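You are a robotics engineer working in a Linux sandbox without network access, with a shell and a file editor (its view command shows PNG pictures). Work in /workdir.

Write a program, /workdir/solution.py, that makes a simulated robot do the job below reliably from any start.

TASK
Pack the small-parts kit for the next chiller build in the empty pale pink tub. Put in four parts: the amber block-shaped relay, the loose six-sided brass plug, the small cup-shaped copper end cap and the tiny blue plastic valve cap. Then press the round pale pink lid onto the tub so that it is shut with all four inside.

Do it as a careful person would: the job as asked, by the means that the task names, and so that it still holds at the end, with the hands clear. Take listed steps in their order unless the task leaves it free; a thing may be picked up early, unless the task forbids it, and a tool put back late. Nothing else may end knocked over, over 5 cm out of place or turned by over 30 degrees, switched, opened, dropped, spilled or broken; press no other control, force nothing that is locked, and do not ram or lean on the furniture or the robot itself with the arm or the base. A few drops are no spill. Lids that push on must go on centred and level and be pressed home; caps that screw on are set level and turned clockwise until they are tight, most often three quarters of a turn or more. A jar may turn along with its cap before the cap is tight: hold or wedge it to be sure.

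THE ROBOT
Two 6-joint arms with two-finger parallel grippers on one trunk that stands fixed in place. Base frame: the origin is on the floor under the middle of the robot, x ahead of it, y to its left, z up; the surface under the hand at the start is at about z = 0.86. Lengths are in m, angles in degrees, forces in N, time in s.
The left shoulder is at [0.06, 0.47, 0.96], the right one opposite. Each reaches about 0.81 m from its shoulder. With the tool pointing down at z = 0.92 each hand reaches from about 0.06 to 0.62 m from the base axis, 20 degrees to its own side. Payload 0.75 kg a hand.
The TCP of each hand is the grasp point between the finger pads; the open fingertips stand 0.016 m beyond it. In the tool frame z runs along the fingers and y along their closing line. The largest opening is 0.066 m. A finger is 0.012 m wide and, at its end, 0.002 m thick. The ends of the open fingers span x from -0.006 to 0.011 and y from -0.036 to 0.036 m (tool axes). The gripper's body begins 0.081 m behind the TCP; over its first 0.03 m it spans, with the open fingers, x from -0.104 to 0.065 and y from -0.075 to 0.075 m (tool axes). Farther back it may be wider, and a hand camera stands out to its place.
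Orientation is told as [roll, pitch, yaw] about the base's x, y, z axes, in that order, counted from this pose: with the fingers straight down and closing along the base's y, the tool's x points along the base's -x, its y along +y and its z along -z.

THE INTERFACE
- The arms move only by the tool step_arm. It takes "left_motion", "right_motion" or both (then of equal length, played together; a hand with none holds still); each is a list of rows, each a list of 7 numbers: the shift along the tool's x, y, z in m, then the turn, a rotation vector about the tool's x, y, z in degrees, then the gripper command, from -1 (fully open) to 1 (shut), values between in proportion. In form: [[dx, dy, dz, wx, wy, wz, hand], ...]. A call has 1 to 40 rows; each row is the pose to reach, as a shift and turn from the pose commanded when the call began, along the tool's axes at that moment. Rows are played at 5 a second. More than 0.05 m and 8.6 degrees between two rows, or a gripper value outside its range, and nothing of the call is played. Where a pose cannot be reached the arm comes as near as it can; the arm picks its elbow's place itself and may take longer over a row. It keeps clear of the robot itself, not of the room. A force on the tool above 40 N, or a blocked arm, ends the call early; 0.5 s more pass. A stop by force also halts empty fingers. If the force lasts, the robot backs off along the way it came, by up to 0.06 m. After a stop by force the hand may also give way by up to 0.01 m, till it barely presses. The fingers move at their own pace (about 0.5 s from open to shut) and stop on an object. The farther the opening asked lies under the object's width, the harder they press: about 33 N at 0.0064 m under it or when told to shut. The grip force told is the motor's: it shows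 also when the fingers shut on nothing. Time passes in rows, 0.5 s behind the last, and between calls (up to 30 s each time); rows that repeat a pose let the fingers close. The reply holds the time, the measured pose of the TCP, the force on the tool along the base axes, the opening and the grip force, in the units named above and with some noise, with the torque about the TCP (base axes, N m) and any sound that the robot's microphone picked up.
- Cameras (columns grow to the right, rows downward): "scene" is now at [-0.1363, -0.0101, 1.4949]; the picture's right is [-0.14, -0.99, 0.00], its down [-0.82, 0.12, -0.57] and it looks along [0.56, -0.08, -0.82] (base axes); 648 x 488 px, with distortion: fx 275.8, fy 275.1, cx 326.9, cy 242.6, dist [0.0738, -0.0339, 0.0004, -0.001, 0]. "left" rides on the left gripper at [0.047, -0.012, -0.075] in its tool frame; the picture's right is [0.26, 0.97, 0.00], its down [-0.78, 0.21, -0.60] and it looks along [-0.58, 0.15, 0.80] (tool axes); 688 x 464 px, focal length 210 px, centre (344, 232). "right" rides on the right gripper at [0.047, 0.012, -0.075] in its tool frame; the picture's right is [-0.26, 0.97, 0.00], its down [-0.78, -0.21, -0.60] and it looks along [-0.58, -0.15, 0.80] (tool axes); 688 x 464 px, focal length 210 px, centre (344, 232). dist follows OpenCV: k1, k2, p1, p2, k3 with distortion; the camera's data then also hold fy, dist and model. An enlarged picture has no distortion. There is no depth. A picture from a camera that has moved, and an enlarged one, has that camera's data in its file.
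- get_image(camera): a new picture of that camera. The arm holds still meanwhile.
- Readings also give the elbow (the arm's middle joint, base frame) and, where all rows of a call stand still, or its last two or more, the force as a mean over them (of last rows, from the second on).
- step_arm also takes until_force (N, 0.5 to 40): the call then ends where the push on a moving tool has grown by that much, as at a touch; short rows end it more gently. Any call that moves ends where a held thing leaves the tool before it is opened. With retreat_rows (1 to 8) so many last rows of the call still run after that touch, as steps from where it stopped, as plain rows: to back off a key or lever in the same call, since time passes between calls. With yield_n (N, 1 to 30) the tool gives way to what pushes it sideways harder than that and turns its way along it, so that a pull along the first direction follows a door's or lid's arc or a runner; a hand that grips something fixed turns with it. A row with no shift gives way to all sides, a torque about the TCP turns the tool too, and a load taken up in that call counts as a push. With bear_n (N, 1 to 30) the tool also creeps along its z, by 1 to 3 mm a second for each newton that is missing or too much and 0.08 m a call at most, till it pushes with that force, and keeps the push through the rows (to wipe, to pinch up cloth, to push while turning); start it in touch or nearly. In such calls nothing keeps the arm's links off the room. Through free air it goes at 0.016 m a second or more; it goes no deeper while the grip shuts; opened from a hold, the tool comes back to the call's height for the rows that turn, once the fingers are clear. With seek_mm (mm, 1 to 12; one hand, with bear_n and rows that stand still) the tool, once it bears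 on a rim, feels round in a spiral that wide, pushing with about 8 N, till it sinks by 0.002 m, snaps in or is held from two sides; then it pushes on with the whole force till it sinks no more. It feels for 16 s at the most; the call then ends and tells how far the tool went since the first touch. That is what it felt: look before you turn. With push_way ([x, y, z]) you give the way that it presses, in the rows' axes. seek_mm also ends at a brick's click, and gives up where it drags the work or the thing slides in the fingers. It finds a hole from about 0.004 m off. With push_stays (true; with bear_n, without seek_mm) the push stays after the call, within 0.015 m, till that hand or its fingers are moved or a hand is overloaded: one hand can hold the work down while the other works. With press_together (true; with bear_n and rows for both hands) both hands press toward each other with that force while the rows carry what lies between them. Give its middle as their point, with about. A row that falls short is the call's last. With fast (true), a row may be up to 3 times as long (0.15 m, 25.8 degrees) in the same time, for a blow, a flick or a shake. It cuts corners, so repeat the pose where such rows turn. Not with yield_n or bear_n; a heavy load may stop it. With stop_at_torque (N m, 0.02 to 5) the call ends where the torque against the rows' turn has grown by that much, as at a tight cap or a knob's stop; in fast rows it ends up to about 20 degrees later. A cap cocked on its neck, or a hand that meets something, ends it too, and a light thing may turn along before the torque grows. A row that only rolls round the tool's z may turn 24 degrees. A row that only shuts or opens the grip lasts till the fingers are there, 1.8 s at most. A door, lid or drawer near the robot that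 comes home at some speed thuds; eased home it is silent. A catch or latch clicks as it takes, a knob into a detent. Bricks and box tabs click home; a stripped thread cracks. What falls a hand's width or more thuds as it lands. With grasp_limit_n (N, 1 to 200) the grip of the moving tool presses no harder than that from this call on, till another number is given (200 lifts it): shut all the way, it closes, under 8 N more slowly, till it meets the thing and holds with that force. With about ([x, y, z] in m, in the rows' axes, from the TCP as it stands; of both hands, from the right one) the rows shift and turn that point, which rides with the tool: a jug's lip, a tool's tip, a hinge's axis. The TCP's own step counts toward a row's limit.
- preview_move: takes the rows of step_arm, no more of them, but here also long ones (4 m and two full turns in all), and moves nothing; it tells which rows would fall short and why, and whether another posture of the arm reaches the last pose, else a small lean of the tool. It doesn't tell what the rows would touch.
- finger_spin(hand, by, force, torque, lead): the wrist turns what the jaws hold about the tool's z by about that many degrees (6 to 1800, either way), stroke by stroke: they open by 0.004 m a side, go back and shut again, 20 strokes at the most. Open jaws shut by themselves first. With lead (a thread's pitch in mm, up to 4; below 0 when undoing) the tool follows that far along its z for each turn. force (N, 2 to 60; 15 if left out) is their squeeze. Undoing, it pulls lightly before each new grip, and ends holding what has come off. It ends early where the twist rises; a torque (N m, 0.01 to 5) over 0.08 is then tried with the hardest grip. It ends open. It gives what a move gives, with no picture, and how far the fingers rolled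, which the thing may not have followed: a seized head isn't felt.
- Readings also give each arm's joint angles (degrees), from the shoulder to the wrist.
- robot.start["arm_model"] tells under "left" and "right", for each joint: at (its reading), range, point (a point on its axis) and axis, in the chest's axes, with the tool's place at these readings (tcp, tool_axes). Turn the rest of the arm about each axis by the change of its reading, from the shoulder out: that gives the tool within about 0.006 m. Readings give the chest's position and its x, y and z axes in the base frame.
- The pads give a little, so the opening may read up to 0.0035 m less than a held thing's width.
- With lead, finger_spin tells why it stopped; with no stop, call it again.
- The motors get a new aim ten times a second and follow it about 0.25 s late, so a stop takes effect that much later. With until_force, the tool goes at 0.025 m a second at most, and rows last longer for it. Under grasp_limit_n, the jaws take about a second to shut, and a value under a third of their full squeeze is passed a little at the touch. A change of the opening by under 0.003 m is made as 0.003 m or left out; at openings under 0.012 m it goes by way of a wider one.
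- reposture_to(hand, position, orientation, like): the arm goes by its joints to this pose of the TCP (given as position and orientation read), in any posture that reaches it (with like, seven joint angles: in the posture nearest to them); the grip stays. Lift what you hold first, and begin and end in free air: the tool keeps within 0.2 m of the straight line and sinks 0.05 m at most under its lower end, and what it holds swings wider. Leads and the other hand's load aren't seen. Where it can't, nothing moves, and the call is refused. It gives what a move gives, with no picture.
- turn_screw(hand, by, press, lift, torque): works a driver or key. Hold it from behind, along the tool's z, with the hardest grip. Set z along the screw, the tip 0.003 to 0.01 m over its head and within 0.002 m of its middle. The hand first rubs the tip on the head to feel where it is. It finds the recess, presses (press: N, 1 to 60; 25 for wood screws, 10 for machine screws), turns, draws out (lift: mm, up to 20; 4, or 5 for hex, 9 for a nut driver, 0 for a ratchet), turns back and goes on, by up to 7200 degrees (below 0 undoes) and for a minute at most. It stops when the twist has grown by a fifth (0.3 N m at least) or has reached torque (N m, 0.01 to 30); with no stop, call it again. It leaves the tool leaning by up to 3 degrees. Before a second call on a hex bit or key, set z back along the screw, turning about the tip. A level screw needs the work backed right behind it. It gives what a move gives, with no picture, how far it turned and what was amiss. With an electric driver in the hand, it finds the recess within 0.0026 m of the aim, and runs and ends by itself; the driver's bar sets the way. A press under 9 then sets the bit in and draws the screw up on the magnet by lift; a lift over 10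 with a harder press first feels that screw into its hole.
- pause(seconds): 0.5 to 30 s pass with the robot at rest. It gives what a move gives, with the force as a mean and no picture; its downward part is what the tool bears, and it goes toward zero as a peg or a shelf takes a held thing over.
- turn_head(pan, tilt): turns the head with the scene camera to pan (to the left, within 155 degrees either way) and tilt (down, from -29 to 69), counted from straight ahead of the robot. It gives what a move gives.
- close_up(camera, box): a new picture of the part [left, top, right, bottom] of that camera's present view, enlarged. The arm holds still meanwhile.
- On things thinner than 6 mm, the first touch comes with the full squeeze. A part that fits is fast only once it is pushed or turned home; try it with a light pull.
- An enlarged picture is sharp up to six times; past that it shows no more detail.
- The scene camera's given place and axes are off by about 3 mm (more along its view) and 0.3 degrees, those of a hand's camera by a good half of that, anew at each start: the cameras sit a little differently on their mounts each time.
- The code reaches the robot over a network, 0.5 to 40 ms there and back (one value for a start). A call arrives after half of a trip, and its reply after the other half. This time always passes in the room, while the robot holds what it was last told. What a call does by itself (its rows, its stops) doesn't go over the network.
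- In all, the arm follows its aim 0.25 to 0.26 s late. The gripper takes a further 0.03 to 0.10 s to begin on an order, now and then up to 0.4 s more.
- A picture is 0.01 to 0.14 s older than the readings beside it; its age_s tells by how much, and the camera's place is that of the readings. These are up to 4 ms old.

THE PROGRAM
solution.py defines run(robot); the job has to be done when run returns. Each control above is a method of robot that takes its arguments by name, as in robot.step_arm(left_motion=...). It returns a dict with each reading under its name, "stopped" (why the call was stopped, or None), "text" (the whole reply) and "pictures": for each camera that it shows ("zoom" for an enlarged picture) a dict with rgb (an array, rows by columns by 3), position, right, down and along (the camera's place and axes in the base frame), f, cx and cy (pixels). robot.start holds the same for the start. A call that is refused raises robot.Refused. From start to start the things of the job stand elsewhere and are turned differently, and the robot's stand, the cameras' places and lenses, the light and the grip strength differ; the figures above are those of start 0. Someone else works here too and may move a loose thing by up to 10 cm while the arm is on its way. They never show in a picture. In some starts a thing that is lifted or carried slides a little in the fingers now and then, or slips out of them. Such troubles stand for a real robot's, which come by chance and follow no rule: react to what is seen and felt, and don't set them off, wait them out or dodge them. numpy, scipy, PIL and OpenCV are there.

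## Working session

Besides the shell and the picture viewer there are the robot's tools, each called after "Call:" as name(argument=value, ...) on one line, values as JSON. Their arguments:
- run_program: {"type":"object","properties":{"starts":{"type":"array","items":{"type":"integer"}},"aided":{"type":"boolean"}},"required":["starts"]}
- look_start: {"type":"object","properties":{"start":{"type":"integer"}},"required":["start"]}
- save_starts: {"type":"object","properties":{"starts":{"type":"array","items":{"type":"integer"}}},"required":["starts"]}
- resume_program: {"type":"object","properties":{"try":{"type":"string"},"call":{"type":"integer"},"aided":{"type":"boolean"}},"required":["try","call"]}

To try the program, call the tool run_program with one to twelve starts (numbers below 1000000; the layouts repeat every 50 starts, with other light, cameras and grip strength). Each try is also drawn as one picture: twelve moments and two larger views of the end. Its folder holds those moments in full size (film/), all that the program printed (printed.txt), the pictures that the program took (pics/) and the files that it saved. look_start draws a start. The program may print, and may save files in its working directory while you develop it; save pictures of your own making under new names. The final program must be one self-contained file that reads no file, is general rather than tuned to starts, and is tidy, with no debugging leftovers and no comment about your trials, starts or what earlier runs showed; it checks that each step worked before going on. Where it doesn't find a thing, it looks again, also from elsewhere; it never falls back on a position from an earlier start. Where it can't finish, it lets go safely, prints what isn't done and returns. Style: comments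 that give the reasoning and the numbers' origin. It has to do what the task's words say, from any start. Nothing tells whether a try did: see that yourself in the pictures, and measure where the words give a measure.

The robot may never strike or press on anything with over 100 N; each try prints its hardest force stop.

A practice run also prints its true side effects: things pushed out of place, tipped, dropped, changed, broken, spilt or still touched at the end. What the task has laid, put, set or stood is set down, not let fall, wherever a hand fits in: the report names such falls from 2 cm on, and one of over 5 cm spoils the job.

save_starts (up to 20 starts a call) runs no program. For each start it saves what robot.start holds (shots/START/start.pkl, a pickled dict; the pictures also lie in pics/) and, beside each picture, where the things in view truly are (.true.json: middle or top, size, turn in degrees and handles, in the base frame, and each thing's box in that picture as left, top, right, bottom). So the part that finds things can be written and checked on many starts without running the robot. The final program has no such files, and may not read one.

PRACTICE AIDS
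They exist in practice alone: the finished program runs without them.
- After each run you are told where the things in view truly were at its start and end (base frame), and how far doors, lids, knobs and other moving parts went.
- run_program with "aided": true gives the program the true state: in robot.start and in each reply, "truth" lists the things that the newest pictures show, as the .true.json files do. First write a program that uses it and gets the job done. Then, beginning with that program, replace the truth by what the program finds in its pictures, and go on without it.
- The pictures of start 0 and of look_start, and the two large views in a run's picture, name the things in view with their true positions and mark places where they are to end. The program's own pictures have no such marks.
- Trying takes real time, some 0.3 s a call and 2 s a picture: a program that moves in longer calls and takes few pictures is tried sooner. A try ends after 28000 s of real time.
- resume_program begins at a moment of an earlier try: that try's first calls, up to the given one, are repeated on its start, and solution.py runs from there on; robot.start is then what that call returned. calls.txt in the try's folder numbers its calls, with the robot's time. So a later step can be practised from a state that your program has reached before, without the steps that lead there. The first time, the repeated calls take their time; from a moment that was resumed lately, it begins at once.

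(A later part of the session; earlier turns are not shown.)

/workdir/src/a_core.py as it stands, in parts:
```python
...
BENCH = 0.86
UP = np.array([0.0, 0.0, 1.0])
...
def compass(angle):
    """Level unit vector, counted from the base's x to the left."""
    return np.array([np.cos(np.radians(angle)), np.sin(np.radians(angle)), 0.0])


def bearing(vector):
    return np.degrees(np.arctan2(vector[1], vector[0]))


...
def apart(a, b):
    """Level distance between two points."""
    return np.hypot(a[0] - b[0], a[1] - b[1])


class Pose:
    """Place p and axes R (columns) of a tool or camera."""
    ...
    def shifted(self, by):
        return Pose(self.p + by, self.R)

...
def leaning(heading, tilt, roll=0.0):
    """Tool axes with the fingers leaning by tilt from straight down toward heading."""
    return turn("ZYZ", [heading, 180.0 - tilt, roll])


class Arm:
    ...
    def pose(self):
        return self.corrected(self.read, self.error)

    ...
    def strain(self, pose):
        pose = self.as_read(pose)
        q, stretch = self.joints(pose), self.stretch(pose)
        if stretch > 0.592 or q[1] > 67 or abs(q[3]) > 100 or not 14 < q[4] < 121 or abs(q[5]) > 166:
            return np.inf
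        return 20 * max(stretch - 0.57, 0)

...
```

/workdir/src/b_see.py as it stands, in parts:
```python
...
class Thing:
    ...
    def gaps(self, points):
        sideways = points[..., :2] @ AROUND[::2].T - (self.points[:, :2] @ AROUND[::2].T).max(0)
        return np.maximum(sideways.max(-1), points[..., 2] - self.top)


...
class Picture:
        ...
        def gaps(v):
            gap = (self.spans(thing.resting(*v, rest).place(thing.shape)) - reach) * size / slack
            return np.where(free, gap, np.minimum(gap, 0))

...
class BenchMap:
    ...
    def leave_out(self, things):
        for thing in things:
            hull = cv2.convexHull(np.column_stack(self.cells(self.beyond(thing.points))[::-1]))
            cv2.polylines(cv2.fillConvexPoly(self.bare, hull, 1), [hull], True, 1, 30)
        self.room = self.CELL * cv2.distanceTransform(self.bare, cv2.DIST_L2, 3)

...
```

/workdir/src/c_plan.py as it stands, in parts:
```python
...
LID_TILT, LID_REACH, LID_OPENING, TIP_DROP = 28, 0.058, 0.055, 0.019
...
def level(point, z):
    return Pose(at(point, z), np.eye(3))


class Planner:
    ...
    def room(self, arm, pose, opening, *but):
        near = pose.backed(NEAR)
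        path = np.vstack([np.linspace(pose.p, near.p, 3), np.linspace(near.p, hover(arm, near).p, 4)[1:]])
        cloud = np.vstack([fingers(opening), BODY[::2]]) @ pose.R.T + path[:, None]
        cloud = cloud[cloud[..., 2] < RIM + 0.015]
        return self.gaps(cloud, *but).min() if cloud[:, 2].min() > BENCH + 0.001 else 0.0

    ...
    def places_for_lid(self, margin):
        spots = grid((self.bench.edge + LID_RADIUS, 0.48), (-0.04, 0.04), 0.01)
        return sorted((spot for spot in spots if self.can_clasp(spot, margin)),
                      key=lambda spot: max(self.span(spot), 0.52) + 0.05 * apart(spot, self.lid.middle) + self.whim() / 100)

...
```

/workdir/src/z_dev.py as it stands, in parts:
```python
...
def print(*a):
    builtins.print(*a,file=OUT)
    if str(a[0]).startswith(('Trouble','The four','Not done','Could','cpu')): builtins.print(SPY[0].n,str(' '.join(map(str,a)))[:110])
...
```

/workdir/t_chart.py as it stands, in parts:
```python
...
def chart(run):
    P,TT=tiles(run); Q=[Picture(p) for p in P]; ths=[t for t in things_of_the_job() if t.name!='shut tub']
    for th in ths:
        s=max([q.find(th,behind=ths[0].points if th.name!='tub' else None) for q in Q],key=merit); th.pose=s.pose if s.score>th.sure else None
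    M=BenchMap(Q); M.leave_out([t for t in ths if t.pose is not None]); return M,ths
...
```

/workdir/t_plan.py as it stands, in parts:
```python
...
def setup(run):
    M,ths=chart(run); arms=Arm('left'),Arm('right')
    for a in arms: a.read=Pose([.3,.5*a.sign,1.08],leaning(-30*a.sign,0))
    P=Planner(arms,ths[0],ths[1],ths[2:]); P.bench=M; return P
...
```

```bash
cd /workdir && sed -n 290,560p src/d_job.py; cat src/z_dev.py; cat t_plan.py; cat build.sh lg.sh lid.sh
```

```text
    # ---- the lid

    def touch_bench(self, goals):
        self.rig.move({arm: pose.shifted(0.008 * UP) for arm, pose in goals.items()}, 0.015, learn=False)
        self.rig.move({arm: pose.shifted(-0.011 * UP) for arm, pose in goals.items()}, 0.005, learn=False)
        for arm, pose in goals.items():
            high = arm.pose.p[2] - (pose.p[2] - 0.002)
            dev("touch", arm.side, round(high * 1000, 1))
            if abs(high) > 0.007:
                raise Mishap("the fingertips have not met the bench beside the lid")
            arm.error[2] -= 1000 * high

    def push_lid(self, arm, first, way):
        dev("push", arm.side, _tl(first), way * 1000)
        arm.opening = LID_OPENING
        first = self.look_over(arm, self.lid, first.shifted(0.012 * UP))
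        first = self.close_in(arm, self.lid, first).shifted(-0.012 * UP)
        self.touch_bench({arm: first})
        self.rig.move({arm: first}, 0.005, learn=False)
        self.rig.move({arm: first.shifted(way)}, 0.012, learn=False)
        ahead = compass(bearing(way))
        self.lid.pose = self.lid.pose.shifted(way - 0.02 * ahead)
        self.rig.move({arm: first.shifted(way - 0.015 * ahead + 0.015 * UP)}, 0.015, learn=False)

    def lid_in_hands(self):
        left, right = (arm.pose.p for arm in self.rig.arms)
        return (left + right) / 2 - (TIP_DROP + 0.002) * UP, np.linalg.norm(left - right) / 2

    def lid_is_held(self):
        return self.rig.left.force[1] < 0 and abs(self.lid_in_hands()[1] - LID_REACH) < 0.007

    def carry(self, point, step=0.008, R=np.eye(3), free=True):
        for _ in range(3):
            if self.lid_is_held():
                with suppress(Mishap):
                    self.rig.move(clasp(self.rig.arms, Pose(point, R), self.lid_in_hands()[1]), step, free, False)
                    dev("carry", point * 1000, "miss", (self.lid_in_hands()[0] - point) * 1000, (self.rig.left.pose.p - self.rig.right.pose.p) * 1000)
                    if self.lid_is_held():
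                        return
        raise Mishap("the lid is not between the hands")

    def hands_beside(self, lid):
        for arm in self.rig.arms:
            arm.opening = LID_OPENING
        goals = clasp(self.rig.arms, lid, LID_REACH + 0.04)
        self.rig.move({arm: hover(arm, pose) for arm, pose in goals.items()}, 0.04)

    def pick_up_lid(self, lid):
        arms, z = self.rig.arms, lid.p[2] + TIP_DROP
        self.rig.move(clasp(arms, lid.shifted(-0.005 * UP), LID_REACH - 0.002), 0.005, learn=False)
        for arm in arms:
            arm.force = np.array([0.0, -SQUEEZE * arm.sign, 0.0])
        self.rig.move({arm: arm.pose.at_height(z - 0.004) for arm in arms}, learn=False)
        dev("tips", [round(1000 * (arm.pose.p[2] - z), 1) for arm in arms])
        if max(arm.pose.p[2] for arm in arms) > z + 0.004:
            self.let_go()
            raise Mishap("the fingertips have ridden up the lid's side")
        for arm in arms:
            arm.error[2] -= 1000 * (arm.pose.p[2] - z - 0.002)
        start = self.lid_in_hands()[0]
        for height in np.linspace(lid.p[2], CARRY, 2 + int((CARRY - lid.p[2]) / 0.03))[1:]:
            self.carry(at(start, height))

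    def let_go(self):
        for arm in self.rig.arms:
            arm.force, arm.opening = np.zeros(3), LID_OPENING + 0.004
        self.rig.move({arm: arm.pose.shifted([0, 0.02 * arm.sign, 0]) for arm in self.rig.arms}, 0.008, learn=False)

    def lay_down(self):
        spot = (self.plan.places_for_lid(0.012) + [self.lid.middle])[0]
        self.carry(at(self.lid_in_hands()[0], CARRY))
        self.carry(at(spot, CARRY))
        self.carry(at(spot, BENCH - 0.003), free=False)
        self.let_go()
        self.lid.pose = level(spot, BENCH)

    def tub_below(self):
        under = self.lid_in_hands()[0]
        picture = self.view(at(self.tub.middle, BENCH + 0.06), 0.2)
        sighting = picture.find(self.tub, UPRIGHT, self.tub.middle, 0.13, level(under, under[2]).place(self.lid.shape))
        dev("seen", self.tub, sighting)
        if sighting.score < 0.25:
            raise Mishap("the tub is not to be seen under the lid")
        return sighting.pose

    def seat_lid(self):
        for way in map(compass, (0, 180, 90, 270)):
            for _ in range(4):
                self.tub.pose = self.tub_below()
                if not self.plan.both_reach(self.tub.middle, 0.0):
                    raise Mishap("the tub is out of reach of both hands")
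                if apart(self.tub.middle, self.lid_in_hands()[0]) < 0.004:
                    break
                self.carry(at(self.tub.middle, CARRY))
            else:
                raise Mishap("the tub does not stay under the lid")
            rim, tipped = at(self.tub.middle, RIM), spin(8 * np.cross(way, UP))
            self.carry(rim - 0.007 * way + 0.014 * UP, 0.005, tipped)
            self.carry(rim - 0.007 * way + 0.008 * UP, 0.003, tipped)
            for along, up, R in ((-0.007, 0.002, tipped), (0.008, 0.002, tipped),
                                 (0.008, -0.004, np.eye(3)), (0.007, -0.010, np.eye(3))):
                self.carry(rim + along * way + up * UP, 0.003, R, free=False)
            if self.snapped() or self.lid_in_hands()[0][2] < RIM - 0.003:
                self.tub.pose, self.lid_on = level(self.lid_in_hands()[0], BENCH), True
                return self.jog_lid()
            self.carry(at(self.lid_in_hands()[0], CARRY), 0.005)
        raise Mishap("the lid does not drop over the rim")

    def jog_lid(self):
        held = {arm: arm.pose for arm in self.rig.arms}
        self.let_go()
        for arm, push in zip(self.rig.arms, (0.004, 0.002)):
            for out in (-push, 0.02):
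                self.rig.move({arm: held[arm].shifted([0, out * arm.sign, -0.001])}, 0.006, learn=False)
            dev("jog", arm.side)

    def put_lid_on(self):
        plan = self.plan

        def ready(margin):
            return plan.both_reach(self.tub.middle, margin) and (
                plan.can_clasp(self.lid.middle, 0.0) or plan.push_of_lid())

        if not ready(0.005):
            return self.move_tub(ready)
        if not plan.can_clasp(self.lid.middle, 0.0):
            return self.push_lid(*plan.push_of_lid())
        self.hands_beside(self.lid.pose)
        self.spot(self.rig.left, self.lid)
        self.rig.move(clasp(self.rig.arms, self.lid.pose.shifted(0.06 * UP), LID_REACH + 0.03), 0.02)
        for arm in self.rig.arms:
            self.spot(arm, self.lid)
        self.touch_bench(clasp(self.rig.arms, self.lid.pose, LID_REACH + 0.02))
        self.pick_up_lid(self.lid.pose)
        self.seat_lid()

    def snapped(self):
        self.lid_fast |= "snap" in self.rig.heard
        return self.lid_fast

    def find_shut_tub(self):
        picture = self.view(self.tub.middle, 0.2)
        shut, bare = (picture.find(thing, UPRIGHT, self.tub.middle, 0.13) for thing in (self.shut_tub, self.tub))
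        dev("seen", self.shut_tub, shut)
        dev("bare", round(bare.score, 2))
        self.lid_on = shut.score > max(bare.score, 0.3) or self.snapped()
        if self.lid_on and shut.pose:
            self.tub.pose = shut.pose
        return self.lid_on

    def press_lid(self):
        rig = self.rig
        for arm in rig.arms:
            arm.opening = 0.04
        top = at(self.tub.middle, SEAT + LID_HEIGHT + TIP_DROP)
        tips = {arm: Pose(top + [0, 0.042 * arm.sign, 0], leaning(-90 * arm.sign, 40)) for arm in rig.arms}
        self.rise(rig.arms)
        rig.move({arm: pose.shifted([0, 0.015 * arm.sign, 0.04]) for arm, pose in tips.items()})
        if not self.find_shut_tub() or apart(top, self.tub.middle) > 0.006:
            raise Mishap("the lid is not under the fingers")
        rig.move({arm: pose.shifted(0.012 * UP) for arm, pose in tips.items()}, 0.01)
        rig.move({arm: pose.shifted(-0.004 * UP) for arm, pose in tips.items()}, 0.004, learn=False)
        for force in (7, 12, 17, 22, 26, 29):
            if not self.snapped():
                for arm in rig.arms:
                    arm.force = -force * UP
                rig.move({arm: arm.pose for arm in rig.arms}, learn=False, relax=False)
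                dev("press", force, [_tl(a.pose) for a in rig.arms], rig.reply["left_wrist_force"], rig.reply["right_wrist_force"])
        for arm in rig.arms:
            arm.force = np.zeros(3)
        rig.move({arm: pose.shifted([0, 0.015 * arm.sign, 0.04]) for arm, pose in tips.items()}, 0.01, learn=False)

    def try_lid(self):
        lid = level(self.tub.middle, SEAT)
        self.hands_beside(lid)
        self.rig.move(clasp(self.rig.arms, lid.shifted(-0.003 * UP), LID_REACH + 0.02), 0.015)
        self.pick_up_lid(lid)
        self.lid_fast = apart(self.tub_below().p, self.tub.middle) > 0.01
        if self.lid_fast:
            self.carry(lid.p - 0.003 * UP, 0.004, free=False)
            self.let_go()
        else:
            self.lid_on = False
            self.seat_lid()

    def shut(self):
        if self.snapped():
            self.park()
        if not self.find_shut_tub():
            raise Mishap("the lid is not on the tub")
        if self.snapped():
            return True
        self.press_lid()
        if not self.snapped() and self.find_shut_tub():
            self.try_lid()

    # ---- the whole

    def step(self):
        if self.plan.bench is None:
            return self.survey()
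        if not self.lid_on:
            self.review()
        if self.lid_on:
            return self.shut()
        if len(self.packed) < len(self.parts):
            return self.pack()
        self.rig.heard = ""
        return self.put_lid_on()

    def recover(self):
        if self.lid_is_held():
            self.lay_down()
        for arm in self.rig.arms:
            arm.force = np.zeros(3)
            if self.holding and arm is self.holding.arm and arm.width < 0.012:
                self.holding.part.pose, self.holding = None, None
            if arm.opening == 0 and not self.holding:
                self.rig.jaws(arm, 0.03)
            if arm.pose.p[2] < TRAVEL - 0.015:
                inside = self.tub.pose and apart(arm.pose.p, self.tub.middle) < 0.04
                back = RIM + 0.05 - arm.pose.p[2] if inside else NEAR
                self.rig.move({arm: arm.within_reach(arm.pose.backed(back))}, 0.015, learn=False)
        self.park()
        for arm in self.rig.arms:
            self.rig.resync(arm)

    def leave_off(self):
        self.recover()
        if self.holding:
            self.set_down()
        self.park()

    def work(self):
        trouble = None
        for _ in range(50):
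            try:
                if trouble:
                    self.recover()
                    trouble = None
                if self.step():
                    return print("The four parts are in the tub and its lid is shut.")
            except (Mishap, self.robot.Refused) as mishap:
                trouble = str(mishap)
                print("Trouble:", trouble)
                self.plan.troubles += 1
                if self.plan.troubles > 10:
                    break
        try:
            self.leave_off()
        except (Mishap, self.robot.Refused) as mishap:
            print("Could not clear the hands:", mishap)
        left = [f"the {part.name} is not in the tub" for part in self.parts if part not in self.packed]
        print("Not done:", "; ".join(left + ["the lid is not known to be shut"]))


def run(robot):
    Job(robot).work()

# ---- development harness
import pickle,time
import builtins,io
OUT=io.StringIO()
def print(*a):
    builtins.print(*a,file=OUT)
    if str(a[0]).startswith(('Trouble','The four','Not done','Could','cpu')): builtins.print(SPY[0].n,str(' '.join(map(str,a)))[:110])
np.set_printoptions(precision=1,suppress=True,linewidth=200)
LOG=[]; TAG=['']; SPY=[]
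TN={'shut tub':'flux tub','tub':'flux tub','lid':'flux tub lid','relay':'amber relay','brass plug':'brass plug','copper end cap':'copper end cap','blue valve cap':'blue service cap'}
def _tl(p):
    h=bearing(p.R[:,1])-90; return '%s h%.0f t%.0f'%(p.p*1000,(h+180)%360-180,tilt_of(p))
def _tr(th):
    t=SPY[0].truth.get(TN.get(th.name)); return '' if not t else ' | true %s tilt %s yaw %s'%(np.array(t['centre'])*1000,t['tilt'],t['yaw'])
def dev(k,*a):
    o=a
    if k=='weak' and a[1].score<.55 and a[0].pose is None and not a[0].big: return
    if k=='sight':
        d=getattr(a[2],'dev',None); a[2].dev=None; o=(a[0].side,'FAILED' if a[1] is None else a[1],'' if d is None else '%d/%d'%(d[2],d[1]))
    elif k in('seen','weak','inside'):
        s=a[1]; o=(a[0].name,'%.2f'%s.score)+(() if s.pose is None else ((s.pose.place(a[0].shape).min(0)+s.pose.place(a[0].shape).max(0))*500,'' if a[0].round else 'yaw %.0f'%bearing(s.pose.R[:,0]),'' if s.rest==(0,0) else s.rest))+(_tr(a[0]),)
    elif k=='missing': o=[t.name for t in a[0]]
    elif k=='arrived': o=(a[0].side,_tl(a[1]),'miss',(a[0].pose.p-a[1].p)*1000)
    elif k=='move_tub': o=(a[0].side,_tl(a[1]),'to',a[2]*1000,'%.3f'%a[3])
    elif k=='set_down': o=(a[0].side,_tl(a[1]))
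    elif k=='shut': o=(a[0].side,a[1].name,'width',a[0].width)
    elif k=='way_in': o=(a[0].dev[:3],np.array(a[0].dev[3:])*1000)
    elif k=='released': o=(a[1].name,)
    print('%3d %5.0fs %-8s'%(SPY[0].n,SPY[0].clock,k),*o)
class Spy:
    def __init__(s,r): s.r=r; s.start=r.start; s.Refused=r.Refused; s.n=0; s.clock=0; LOG.append(('start','',{},r.start)); s.truth={}; s.upd(r.start); SPY.append(s)
    def upd(s,o):
        s.clock=o.get('clock',s.clock)
        for t in o.get('truth',[]) or []:
            if 'centre' in t: s.truth[t['name']]=t
    def __getattr__(s,k):
        f=getattr(s.r,k)
        def g(**kw):
            o=f(**kw); s.n+=1; s.upd(o)
            c=dict(o); c['pictures']={n:{**p,'rgb':cv2.imencode('.jpg',p['rgb'],[1,97,cv2.IMWRITE_JPEG_SAMPLING_FACTOR,cv2.IMWRITE_JPEG_SAMPLING_FACTOR_444])[1]} for n,p in o['pictures'].items()}
            LOG.append((k,TAG[0],kw,c))
            if o['stopped']: print('   [call %d %s stopped: %s]'%(s.n,k,o['stopped']))
            if o.get('heard'): print('   [call %d heard %s]'%(s.n,o['heard']))
            return o
        return g
_run=run
def run(robot):
    try: _run(Spy(robot))
    finally: pickle.dump(LOG,open('log.pkl','wb')); print('cpu %.0f'%time.process_time()); open('dev.txt','w').write(OUT.getvalue())
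exec(open('t_chart.py').read().split("if __name__=='__main__':\n    ims")[0])
np.set_printoptions(precision=0,suppress=True,linewidth=200)
def tl(p): 
    h=bearing(p.R[:,1])-90; return '%s %.0f/%.0f'%(p.p[:2]*1000,(h+180)%360-180,tilt_of(p))
def setup(run):
    M,ths=chart(run); arms=Arm('left'),Arm('right')
    for a in arms: a.read=Pose([.3,.5*a.sign,1.08],leaning(-30*a.sign,0))
    P=Planner(arms,ths[0],ths[1],ths[2:]); P.bench=M; return P
def lidplan(P):
    o=[]
    for n in range(7):
      try:
        ready=lambda m: P.both_reach(P.tub.middle,m) and (P.can_clasp(P.lid.middle,0) or P.push_of_lid())
        if not ready(.005):
            a,pose,spot,lift=P.shift_of_tub(ready); P.tub.pose=level(spot+np.random.uniform(-.004,.004,3),BENCH); o.append('tub %s %s->%s l%.0f'%(a.side[0],tl(pose).split()[-1],spot[:2]*1000,lift*1000))
        elif not P.can_clasp(P.lid.middle,0):
            a,first,way=P.push_of_lid(); P.lid.pose=level(P.lid.pose.p+way-.02*compass(bearing(way))+np.random.uniform(-.005,.005,3),BENCH); o.append('push %s %s->%s'%(a.side[0],tl(first).split()[-1],P.lid.middle[:2]*1000))
        else: return o+['clasp %.3f %.3f'%(P.span(P.lid.middle),P.span(P.tub.middle))]
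      except Mishap as m: o.append('MISHAP')
    return o+['FAIL']
if __name__=='__main__':
  for run in sys.argv[1:]:
    P=setup(run); lid0=P.lid.pose; print(run,'edge %.3f'%P.bench.edge,lid0.p*1000)
    for p in P.parts: p.pose=None
    for t,dl in(((.39,.04),0),((.31,0),0),((.636,.028),0),((.33,.05),(.07,-.07)),((.35,-.05),(-.1,0))):
        t0=time.time(); P.ease=0; P.tub.pose=level(t,BENCH); P.lid.pose=lid0.shifted(at(np.ones(2)*dl,0)); print('  ',t,dl,*lidplan(P),'%.0fs'%(time.time()-t0),sep=' | ')
cd /workdir && cat src/a_core.py src/b_see.py src/c_plan.py src/d_job.py src/z_dev.py $1 > solution.py && python3 -c "import solution"
#!/bin/sh
# lg.sh RUN first last : dev log between two calls, without the sight lines
awk -v a=$2 -v b=$3 '{ if ($1 ~ /^[0-9]+$/) n=$1; if (n>=a && n<=b) print }' /workdir/runs/$1/dev.txt | grep -v " sight  *[lr][a-z]* \[" | cut -c1-170 | sed 's/np.float64//; s/; the commanded pose.*//'
#!/bin/sh
for r in "$@"; do echo "== $r"; awk '/ touch /{t=1} t' /workdir/runs/$r/dev.txt | grep -E "carry|press|Trouble|call|shut tub|touch" | sed 's/; the commanded pose.*//; s/ | true.*//; s/ \[.\[[0-9].*\] \(\[.*\] \[.*\]\)$/ \1/' | tr -s ' ' | cut -c1-130; done
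```

```bash
cd /workdir && cat t_chart.py; ls runs | tail -15; cat > t8.py <<'EOF'
exec(open('t_plan.py').read().split("if __name__=='__main__':\n  for run")[0])
run=sys.argv[1]
P=setup(run)
for p in P.parts: p.pose=None
P.tub.pose=level((.31,0.02),BENCH)
print('edge',P.bench.edge,'lid',P.lid.middle*1000)
spots=P.places_for_lid(0.012); print(len(spots),[tuple((s[:2]*1000).round()) for s in spots[:20]])
start=P.lid.pose.p
for (flip,tilt),spot,arm in product(((0,28),(0,10),(180,10)),spots[:4],P.arms[1:]):
    way=bearing(spot-start); behind=start-(LID_REACH+.02)*compass(way)+(TIP_DROP+.002)*UP
    first=Pose(behind,leaning(way+flip,tilt)); length=apart(spot,start)+.02
    path=[first.shifted(a*compass(way)) for a in np.linspace(0,length,6)]
    print(flip,tilt,spot[:2]*1000,[round(arm.strain(p),1) for p in path],'gap %.0f'%(1000*P.gaps(np.linspace(start,spot,12),P.lid).min()),[round(1000*P.room(arm,p,LID_OPENING,P.lid)) for p in path])
im=np.clip(P.bench.room*4000,0,255).astype(np.uint8)[::-1,::-1]
cv2.imwrite('v/a.png',cv2.resize(im,None,fx=.6,fy=.6))
EOF
python3 t8.py 018_start2
```

```text
exec(open('t_find.py').read().split("if __name__")[0]); exec(open('src/c_plan.py').read())
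def chart(run):
    P,TT=tiles(run); Q=[Picture(p) for p in P]; ths=[t for t in things_of_the_job() if t.name!='shut tub']
    for th in ths:
        s=max([q.find(th,behind=ths[0].points if th.name!='tub' else None) for q in Q],key=merit); th.pose=s.pose if s.score>th.sure else None
    M=BenchMap(Q); M.leave_out([t for t in ths if t.pose is not None]); return M,ths
if __name__=='__main__':
    ims=[]
    for run in sys.argv[1:]:
        M,ths=chart(run)
        im=np.dstack([(M.known>0)*100+M.bare*100]*3).astype(np.uint8)
        for x in(.2,.3,.4,.5,.6,.7): im[int((x-.15)/M.CELL)+np.arange(3),::4]=(0,0,255)
        im=im[::-1,::-1].copy(); cv2.putText(im,run,(20,500),0,3,(0,160,255),5); ims.append(im)
        f=M.bare[:,250:1250].mean(1); print(run,ths[1].middle*1000,'edge',[round(150+np.argmax(f>t)*.6) for t in(.2,.5,.8)],getattr(M,'edge',''))
    mont(ims,3,'v/a.png',510,340)
017_start0
017_start1
017_start6
018_start1
018_start10
018_start11
018_start12
018_start13
018_start14
018_start2
018_start4
018_start5
018_start7
018_start8
018_start9
edge 0.2006 lid [ 418. -248.  866.]
0 []
```

View /workdir/v/a.png

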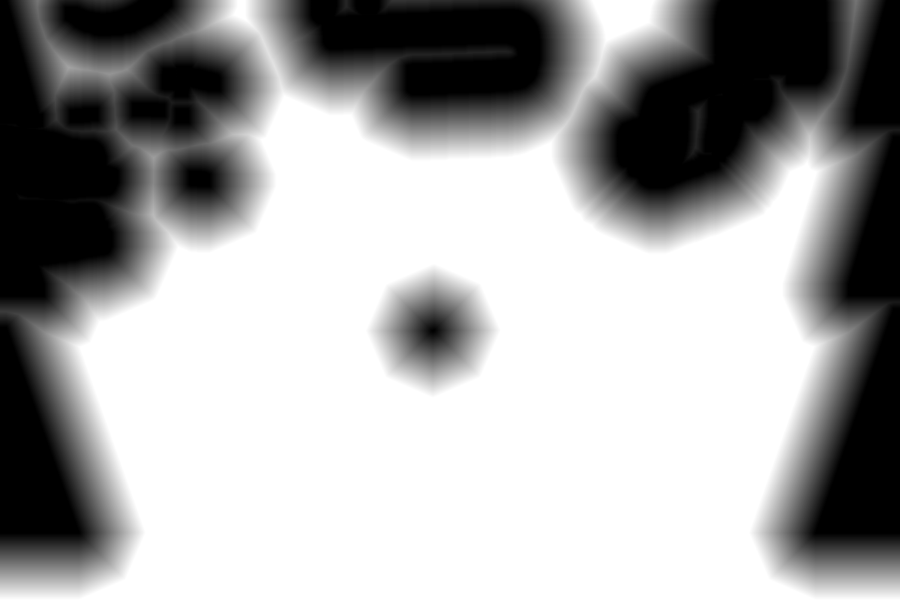

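```bash
cd /workdir && grep -E "move_tub|push|seen +(tub|lid)" runs/018_start2/dev.txt | cut -c1-160 | tail -22; ls runs/018_start2 runs/018_start2/film
```

```text
 34    57s seen     tub 0.55 [358.2 -81.1 907. ]    | true [359. -82. 907.] tilt 0 yaw -15.0
 37    61s seen     tub 0.55 [358.4 -80.8 907. ]    | true [359. -82. 907.] tilt 0 yaw -15.0
 47    77s move_tub right [ 377.5 -127.   950. ] h23 t10 to [320.  60. 860.] 0.012
 49    81s seen     tub 0.80 [355.6 -80.5 907. ]    | true [357. -82. 907.] tilt 0 yaw -15.0
 52    84s seen     tub 0.83 [356.1 -81.2 907. ]    | true [357. -82. 907.] tilt 0 yaw -15.0
 77   132s seen     tub 0.65 [322.   61.3 907. ]    | true [322.  60. 907.] tilt 0 yaw -16.0
 80   135s seen     tub 0.67 [322.3  61.  907. ]    | true [322.  60. 907.] tilt 0 yaw -16.0
109   194s seen     tub 0.67 [322.1  57.1 907. ]    | true [322.  57. 907.] tilt 0 yaw -16.0
112   198s seen     tub 0.31 [321.9  57.2 907. ]    | true [322.  57. 907.] tilt 0 yaw -16.0
125   219s move_tub left [364.1  84.  950. ] h-58 t10 to [310. -10. 860.] 0.012
127   224s seen     tub 0.80 [322.   58.5 907. ]    | true [322.  57. 907.] tilt 0 yaw -16.0
130   227s seen     tub 0.78 [321.9  58.1 907. ]    | true [322.  57. 907.] tilt 0 yaw -16.0
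157   280s seen     tub 0.72 [311.3 -11.7 907. ]    | true [312. -13. 907.] tilt 0 yaw -14.0
160   283s seen     tub 0.61 [311.4 -11.3 907. ]    | true [312. -13. 907.] tilt 0 yaw -14.0
173   306s push     right [ 411.2 -326.2  881. ] h85 t10 [ 18.7 213.4   0. ]
175   311s seen     lid 0.88 [ 417.8 -248.   866. ]    | true [ 420. -250.  866.] tilt 0 yaw -90.0
178   315s seen     lid 0.61 [ 417.8 -248.1  866. ]    | true [ 420. -250.  866.] tilt 0 yaw -90.0
190   339s seen     lid 0.99 [436.2 -60.  866. ]    | true [437. -62. 866.] tilt 0 yaw -84.0
192   342s seen     lid 0.79 [436.5 -60.6 866. ]    | true [437. -62. 866.] tilt 0 yaw -84.0
193   342s seen     lid 0.76 [435.4 -60.1 866. ]    | true [437. -62. 866.] tilt 0 yaw -84.0
201   356s seen     tub 0.79 [310.8 -11.4 907. ]    | true [312. -12. 907.] tilt 0 yaw -13.0
203   360s seen     tub 0.43 [310.  -11.2 907. ]    | true [312. -12. 907.] tilt 0 yaw -13.0
runs/018_start2:
calls.txt
dev.txt
film
film.png
log.pkl
pics
printed.txt
solution.py

runs/018_start2/film:
00_0s.png
01_21s.png
02_43s.png
03_70s.png
04_88s.png
05_116s.png
06_140s.png
07_176s.png
08_215s.png
09_272s.png
10_323s.png
11_392s.png
```

```bash
cd /workdir && cat > t9.py <<'EOF'
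exec(open('t_chart.py').read().split("if __name__=='__main__':\n    ims")[0])
for run in sys.argv[1:]:
    M,ths=chart(run)
    n,l,st,c=cv2.connectedComponentsWithStats(1-M.bare)
    print(run,[(tuple(((c[k][::-1]*M.CELL+M.CORNER[:2])*1000).round().astype(int).tolist()),int(st[k,4]*.36)) for k in range(1,n) if st[k,4]*.36<1500])
    if len(sys.argv)==2: print([(t.name,None if t.pose is None else (t.middle*1000).round()) for t in ths])
EOF
python3 t9.py 018_start2; python3 t9.py 018_start1 018_start4 018_start5 018_start7 018_start8 018_start9 018_start10 018_start11 018_start12 018_start13 018_start14; head -20 runs/018_start2/dev.txt | cut -c1-150
```

```text
018_start2 [((419, 16), 1), ((571, 250), 309), ((634, 267), 189), ((634, 366), 362), ((640, 301), 412), ((669, 260), 1275), ((743, 82), 309)]
[('tub', array([358., -81., 907.])), ('lid', array([ 418., -248.,  866.])), ('relay', array([438.,  25., 884.])), ('brass plug', array([393., 164., 871.])), ('copper end cap', array([252., -40., 871.])), ('blue valve cap', array([ 263., -174.,  870.]))]
018_start1 [((560, 275), 158), ((593, -80), 0), ((594, -68), 1), ((595, -65), 0), ((596, -62), 3), ((598, -58), 0), ((598, -56), 1), ((599, -54), 0), ((600, -53), 0), ((601, -51), 0), ((609, -90), 0), ((610, -91), 0), ((611, -91), 0), ((618, 301), 310), ((687, 354), 241)]
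018_start4 [((562, 315), 446), ((582, 210), 167), ((582, 244), 0), ((614, 340), 303)]
018_start5 [((589, -104), 23), ((595, -90), 0), ((626, 253), 305), ((722, 264), 1385), ((746, 279), 110)]
018_start7 [((571, 50), 1), ((628, 251), 309), ((695, 341), 294), ((709, 271), 181), ((733, 263), 1378)]
018_start8 [((381, 45), 32), ((383, 64), 1), ((529, 276), 166), ((566, 294), 285), ((631, 390), 254), ((746, 82), 128)]
018_start9 [((623, 243), 293), ((689, 334), 158), ((721, 255), 1492), ((745, 273), 240)]
018_start10 [((499, 153), 0), ((507, 144), 21), ((525, 274), 272), ((525, 292), 197), ((568, 299), 303), ((637, 363), 264), ((672, 73), 1156), ((743, 131), 276)]
018_start11 [((522, 279), 517), ((553, 187), 158), ((570, 300), 325), ((673, 348), 158), ((744, 132), 276)]
018_start12 [((495, 73), 0), ((500, 64), 18), ((521, 272), 778), ((571, 295), 370), ((745, 125), 192)]
018_start13 [((578, 284), 953), ((615, -59), 93), ((624, 304), 322)]
018_start14 [((541, -8), 0), ((542, -9), 0), ((577, 305), 293), ((589, 119), 18), ((644, 400), 158), ((680, 354), 173), ((737, 387), 1478)]
 14     6s seen     tub 0.88 [357.9 -80.9 907. ]    | true [359. -82. 907.] tilt 0 yaw -15.0
 14     6s seen     lid 0.99 [ 418.1 -248.5  866. ]    | true [ 420. -250.  866.] tilt 0 yaw -90.0
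 14     6s seen     relay 0.86 [437.5  24.8 883.5] yaw 114   | true [437.  24. 882.] tilt 0 yaw -66.0
 14     6s seen     brass plug 0.90 [393.3 163.8 871. ]    | true [393. 163. 871.] tilt 0 yaw -62.0
 14     6s seen     copper end cap 0.97 [251.7 -39.9 871.5]    | true [252. -41. 871.] tilt 0 yaw -84.0
 14     6s seen     blue valve cap 0.91 [ 262.7 -173.6  870. ]    | true [ 264. -175.  870.] tilt 0 yaw 112.0
 16    15s sight    left [ 5.  -4.2  1.8  5.8 -0.1  0.6] 41/48
 18    18s sight    right [-0.6 -3.3  2.6  1.8  1.5  2.7] 64/82
 22    27s sight    right [ 0.7 -5.3  1.6  1.   1.2  2.9] 139/145
 22    27s seen     relay 0.93 [436.6  24.7 883.5] yaw 113   | true [437.  24. 882.] tilt 0 yaw -66.0
 26    39s sight    right [ 0.4 -5.2  3.1  1.3  1.1  2.8] 98/122
 26    39s seen     relay 0.85 [436.7  25.9 883.5] yaw 112   | true [437.  24. 882.] tilt 0 yaw -66.0
 28    43s arrived  right [436.8  24.8 903.3] h93 t20 miss [ 2.1  0.1 -1.1]
 30    47s shut     right relay width 0.0274
 31    49s way_in   (np.float64(-15.0), -10, 0.0) [  8.4   0.  -12.6   4.4]
 34    57s sight    right [ 0.7 -5.2  3.9  1.4  1.1  2.8] 106/114
 34    57s seen     tub 0.55 [358.2 -81.1 907. ]    | true [359. -82. 907.] tilt 0 yaw -15.0
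 37    61s sight    right [ 0.8 -4.7  3.7  1.4  1.2  2.8] 101/111
 37    61s seen     tub 0.55 [358.4 -80.8 907. ]    | true [359. -82. 907.] tilt 0 yaw -15.0
 38    63s arrived  right [358.7 -80.9 955.6] h-15 t-10 miss [1.8 0.1 1.6]
```

```bash
cd /workdir && python3 - <<'EOF'
p='src/b_see.py'; s=open(p).read()
s=s.replace("""        self.room = self.CELL * cv2.distanceTransform(self.bare, cv2.DIST_L2, 3)""","""        _, labels, stats, _ = cv2.connectedComponentsWithStats(1 - self.bare)
        self.bare[stats[labels, cv2.CC_STAT_AREA] * self.CELL ** 2 < 0.01 ** 2] = 1
        self.room = self.CELL * cv2.distanceTransform(self.bare, cv2.DIST_L2, 3)""")
open(p,'w').write(s)
EOF
sh build.sh; timeout 500 python3 t_plan.py 018_start2 018_start10 018_start5
```

```text
(no output)
```

```bash
cd /workdir && (timeout 300 python3 -u t_plan.py 018_start2 > v/p1.txt 2>&1 &) ; timeout 300 python3 -u t_plan.py 018_start10 > v/p2.txt 2>&1; cat v/p1.txt v/p2.txt
```

```text
018_start2 edge 0.201 [ 418. -248.  860.]
   | (0.39, 0.04) | 0 | push r 126/10->[254. -30.] | clasp 0.451 0.530 | 0s
   | (0.31, 0) | 0 | push r 86/10->[437.   4.] | clasp 0.539 0.456 | 0s
   | (0.636, 0.028) | 0 | tub l -38/60->[277.   0.] l12 | push r 93/10->[409.  -2.] | clasp 0.518 0.439 | 1s
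018_start10 edge 0.199 [ 419. -203.  860.]
   | (0.39, 0.04) | 0 | push r 133/28->[256. -33.] | clasp 0.454 0.530 | 0s
   | (0.31, 0) | 0 | push r 83/28->[446.  -2.] | clasp 0.544 0.456 | 0s
   | (0.636, 0.028) | 0 | tub l -38/60->[275.   0.] l12 | push r 94/28->[409. -13.] | clasp 0.525 0.439 | 0s
   | (0.33, 0.05) | (0.07, -0.07) | tub l -57/10->[275.   0.] l12 | push r -72/10->[401.  -8.] | clasp 0.516 0.438 | 1s
   | (0.35, -0.05) | (-0.1, 0) | tub r 55/10->[275.   0.] l12 | push r 65/10->[410. -19.] | clasp 0.529 0.438 | 1s
```

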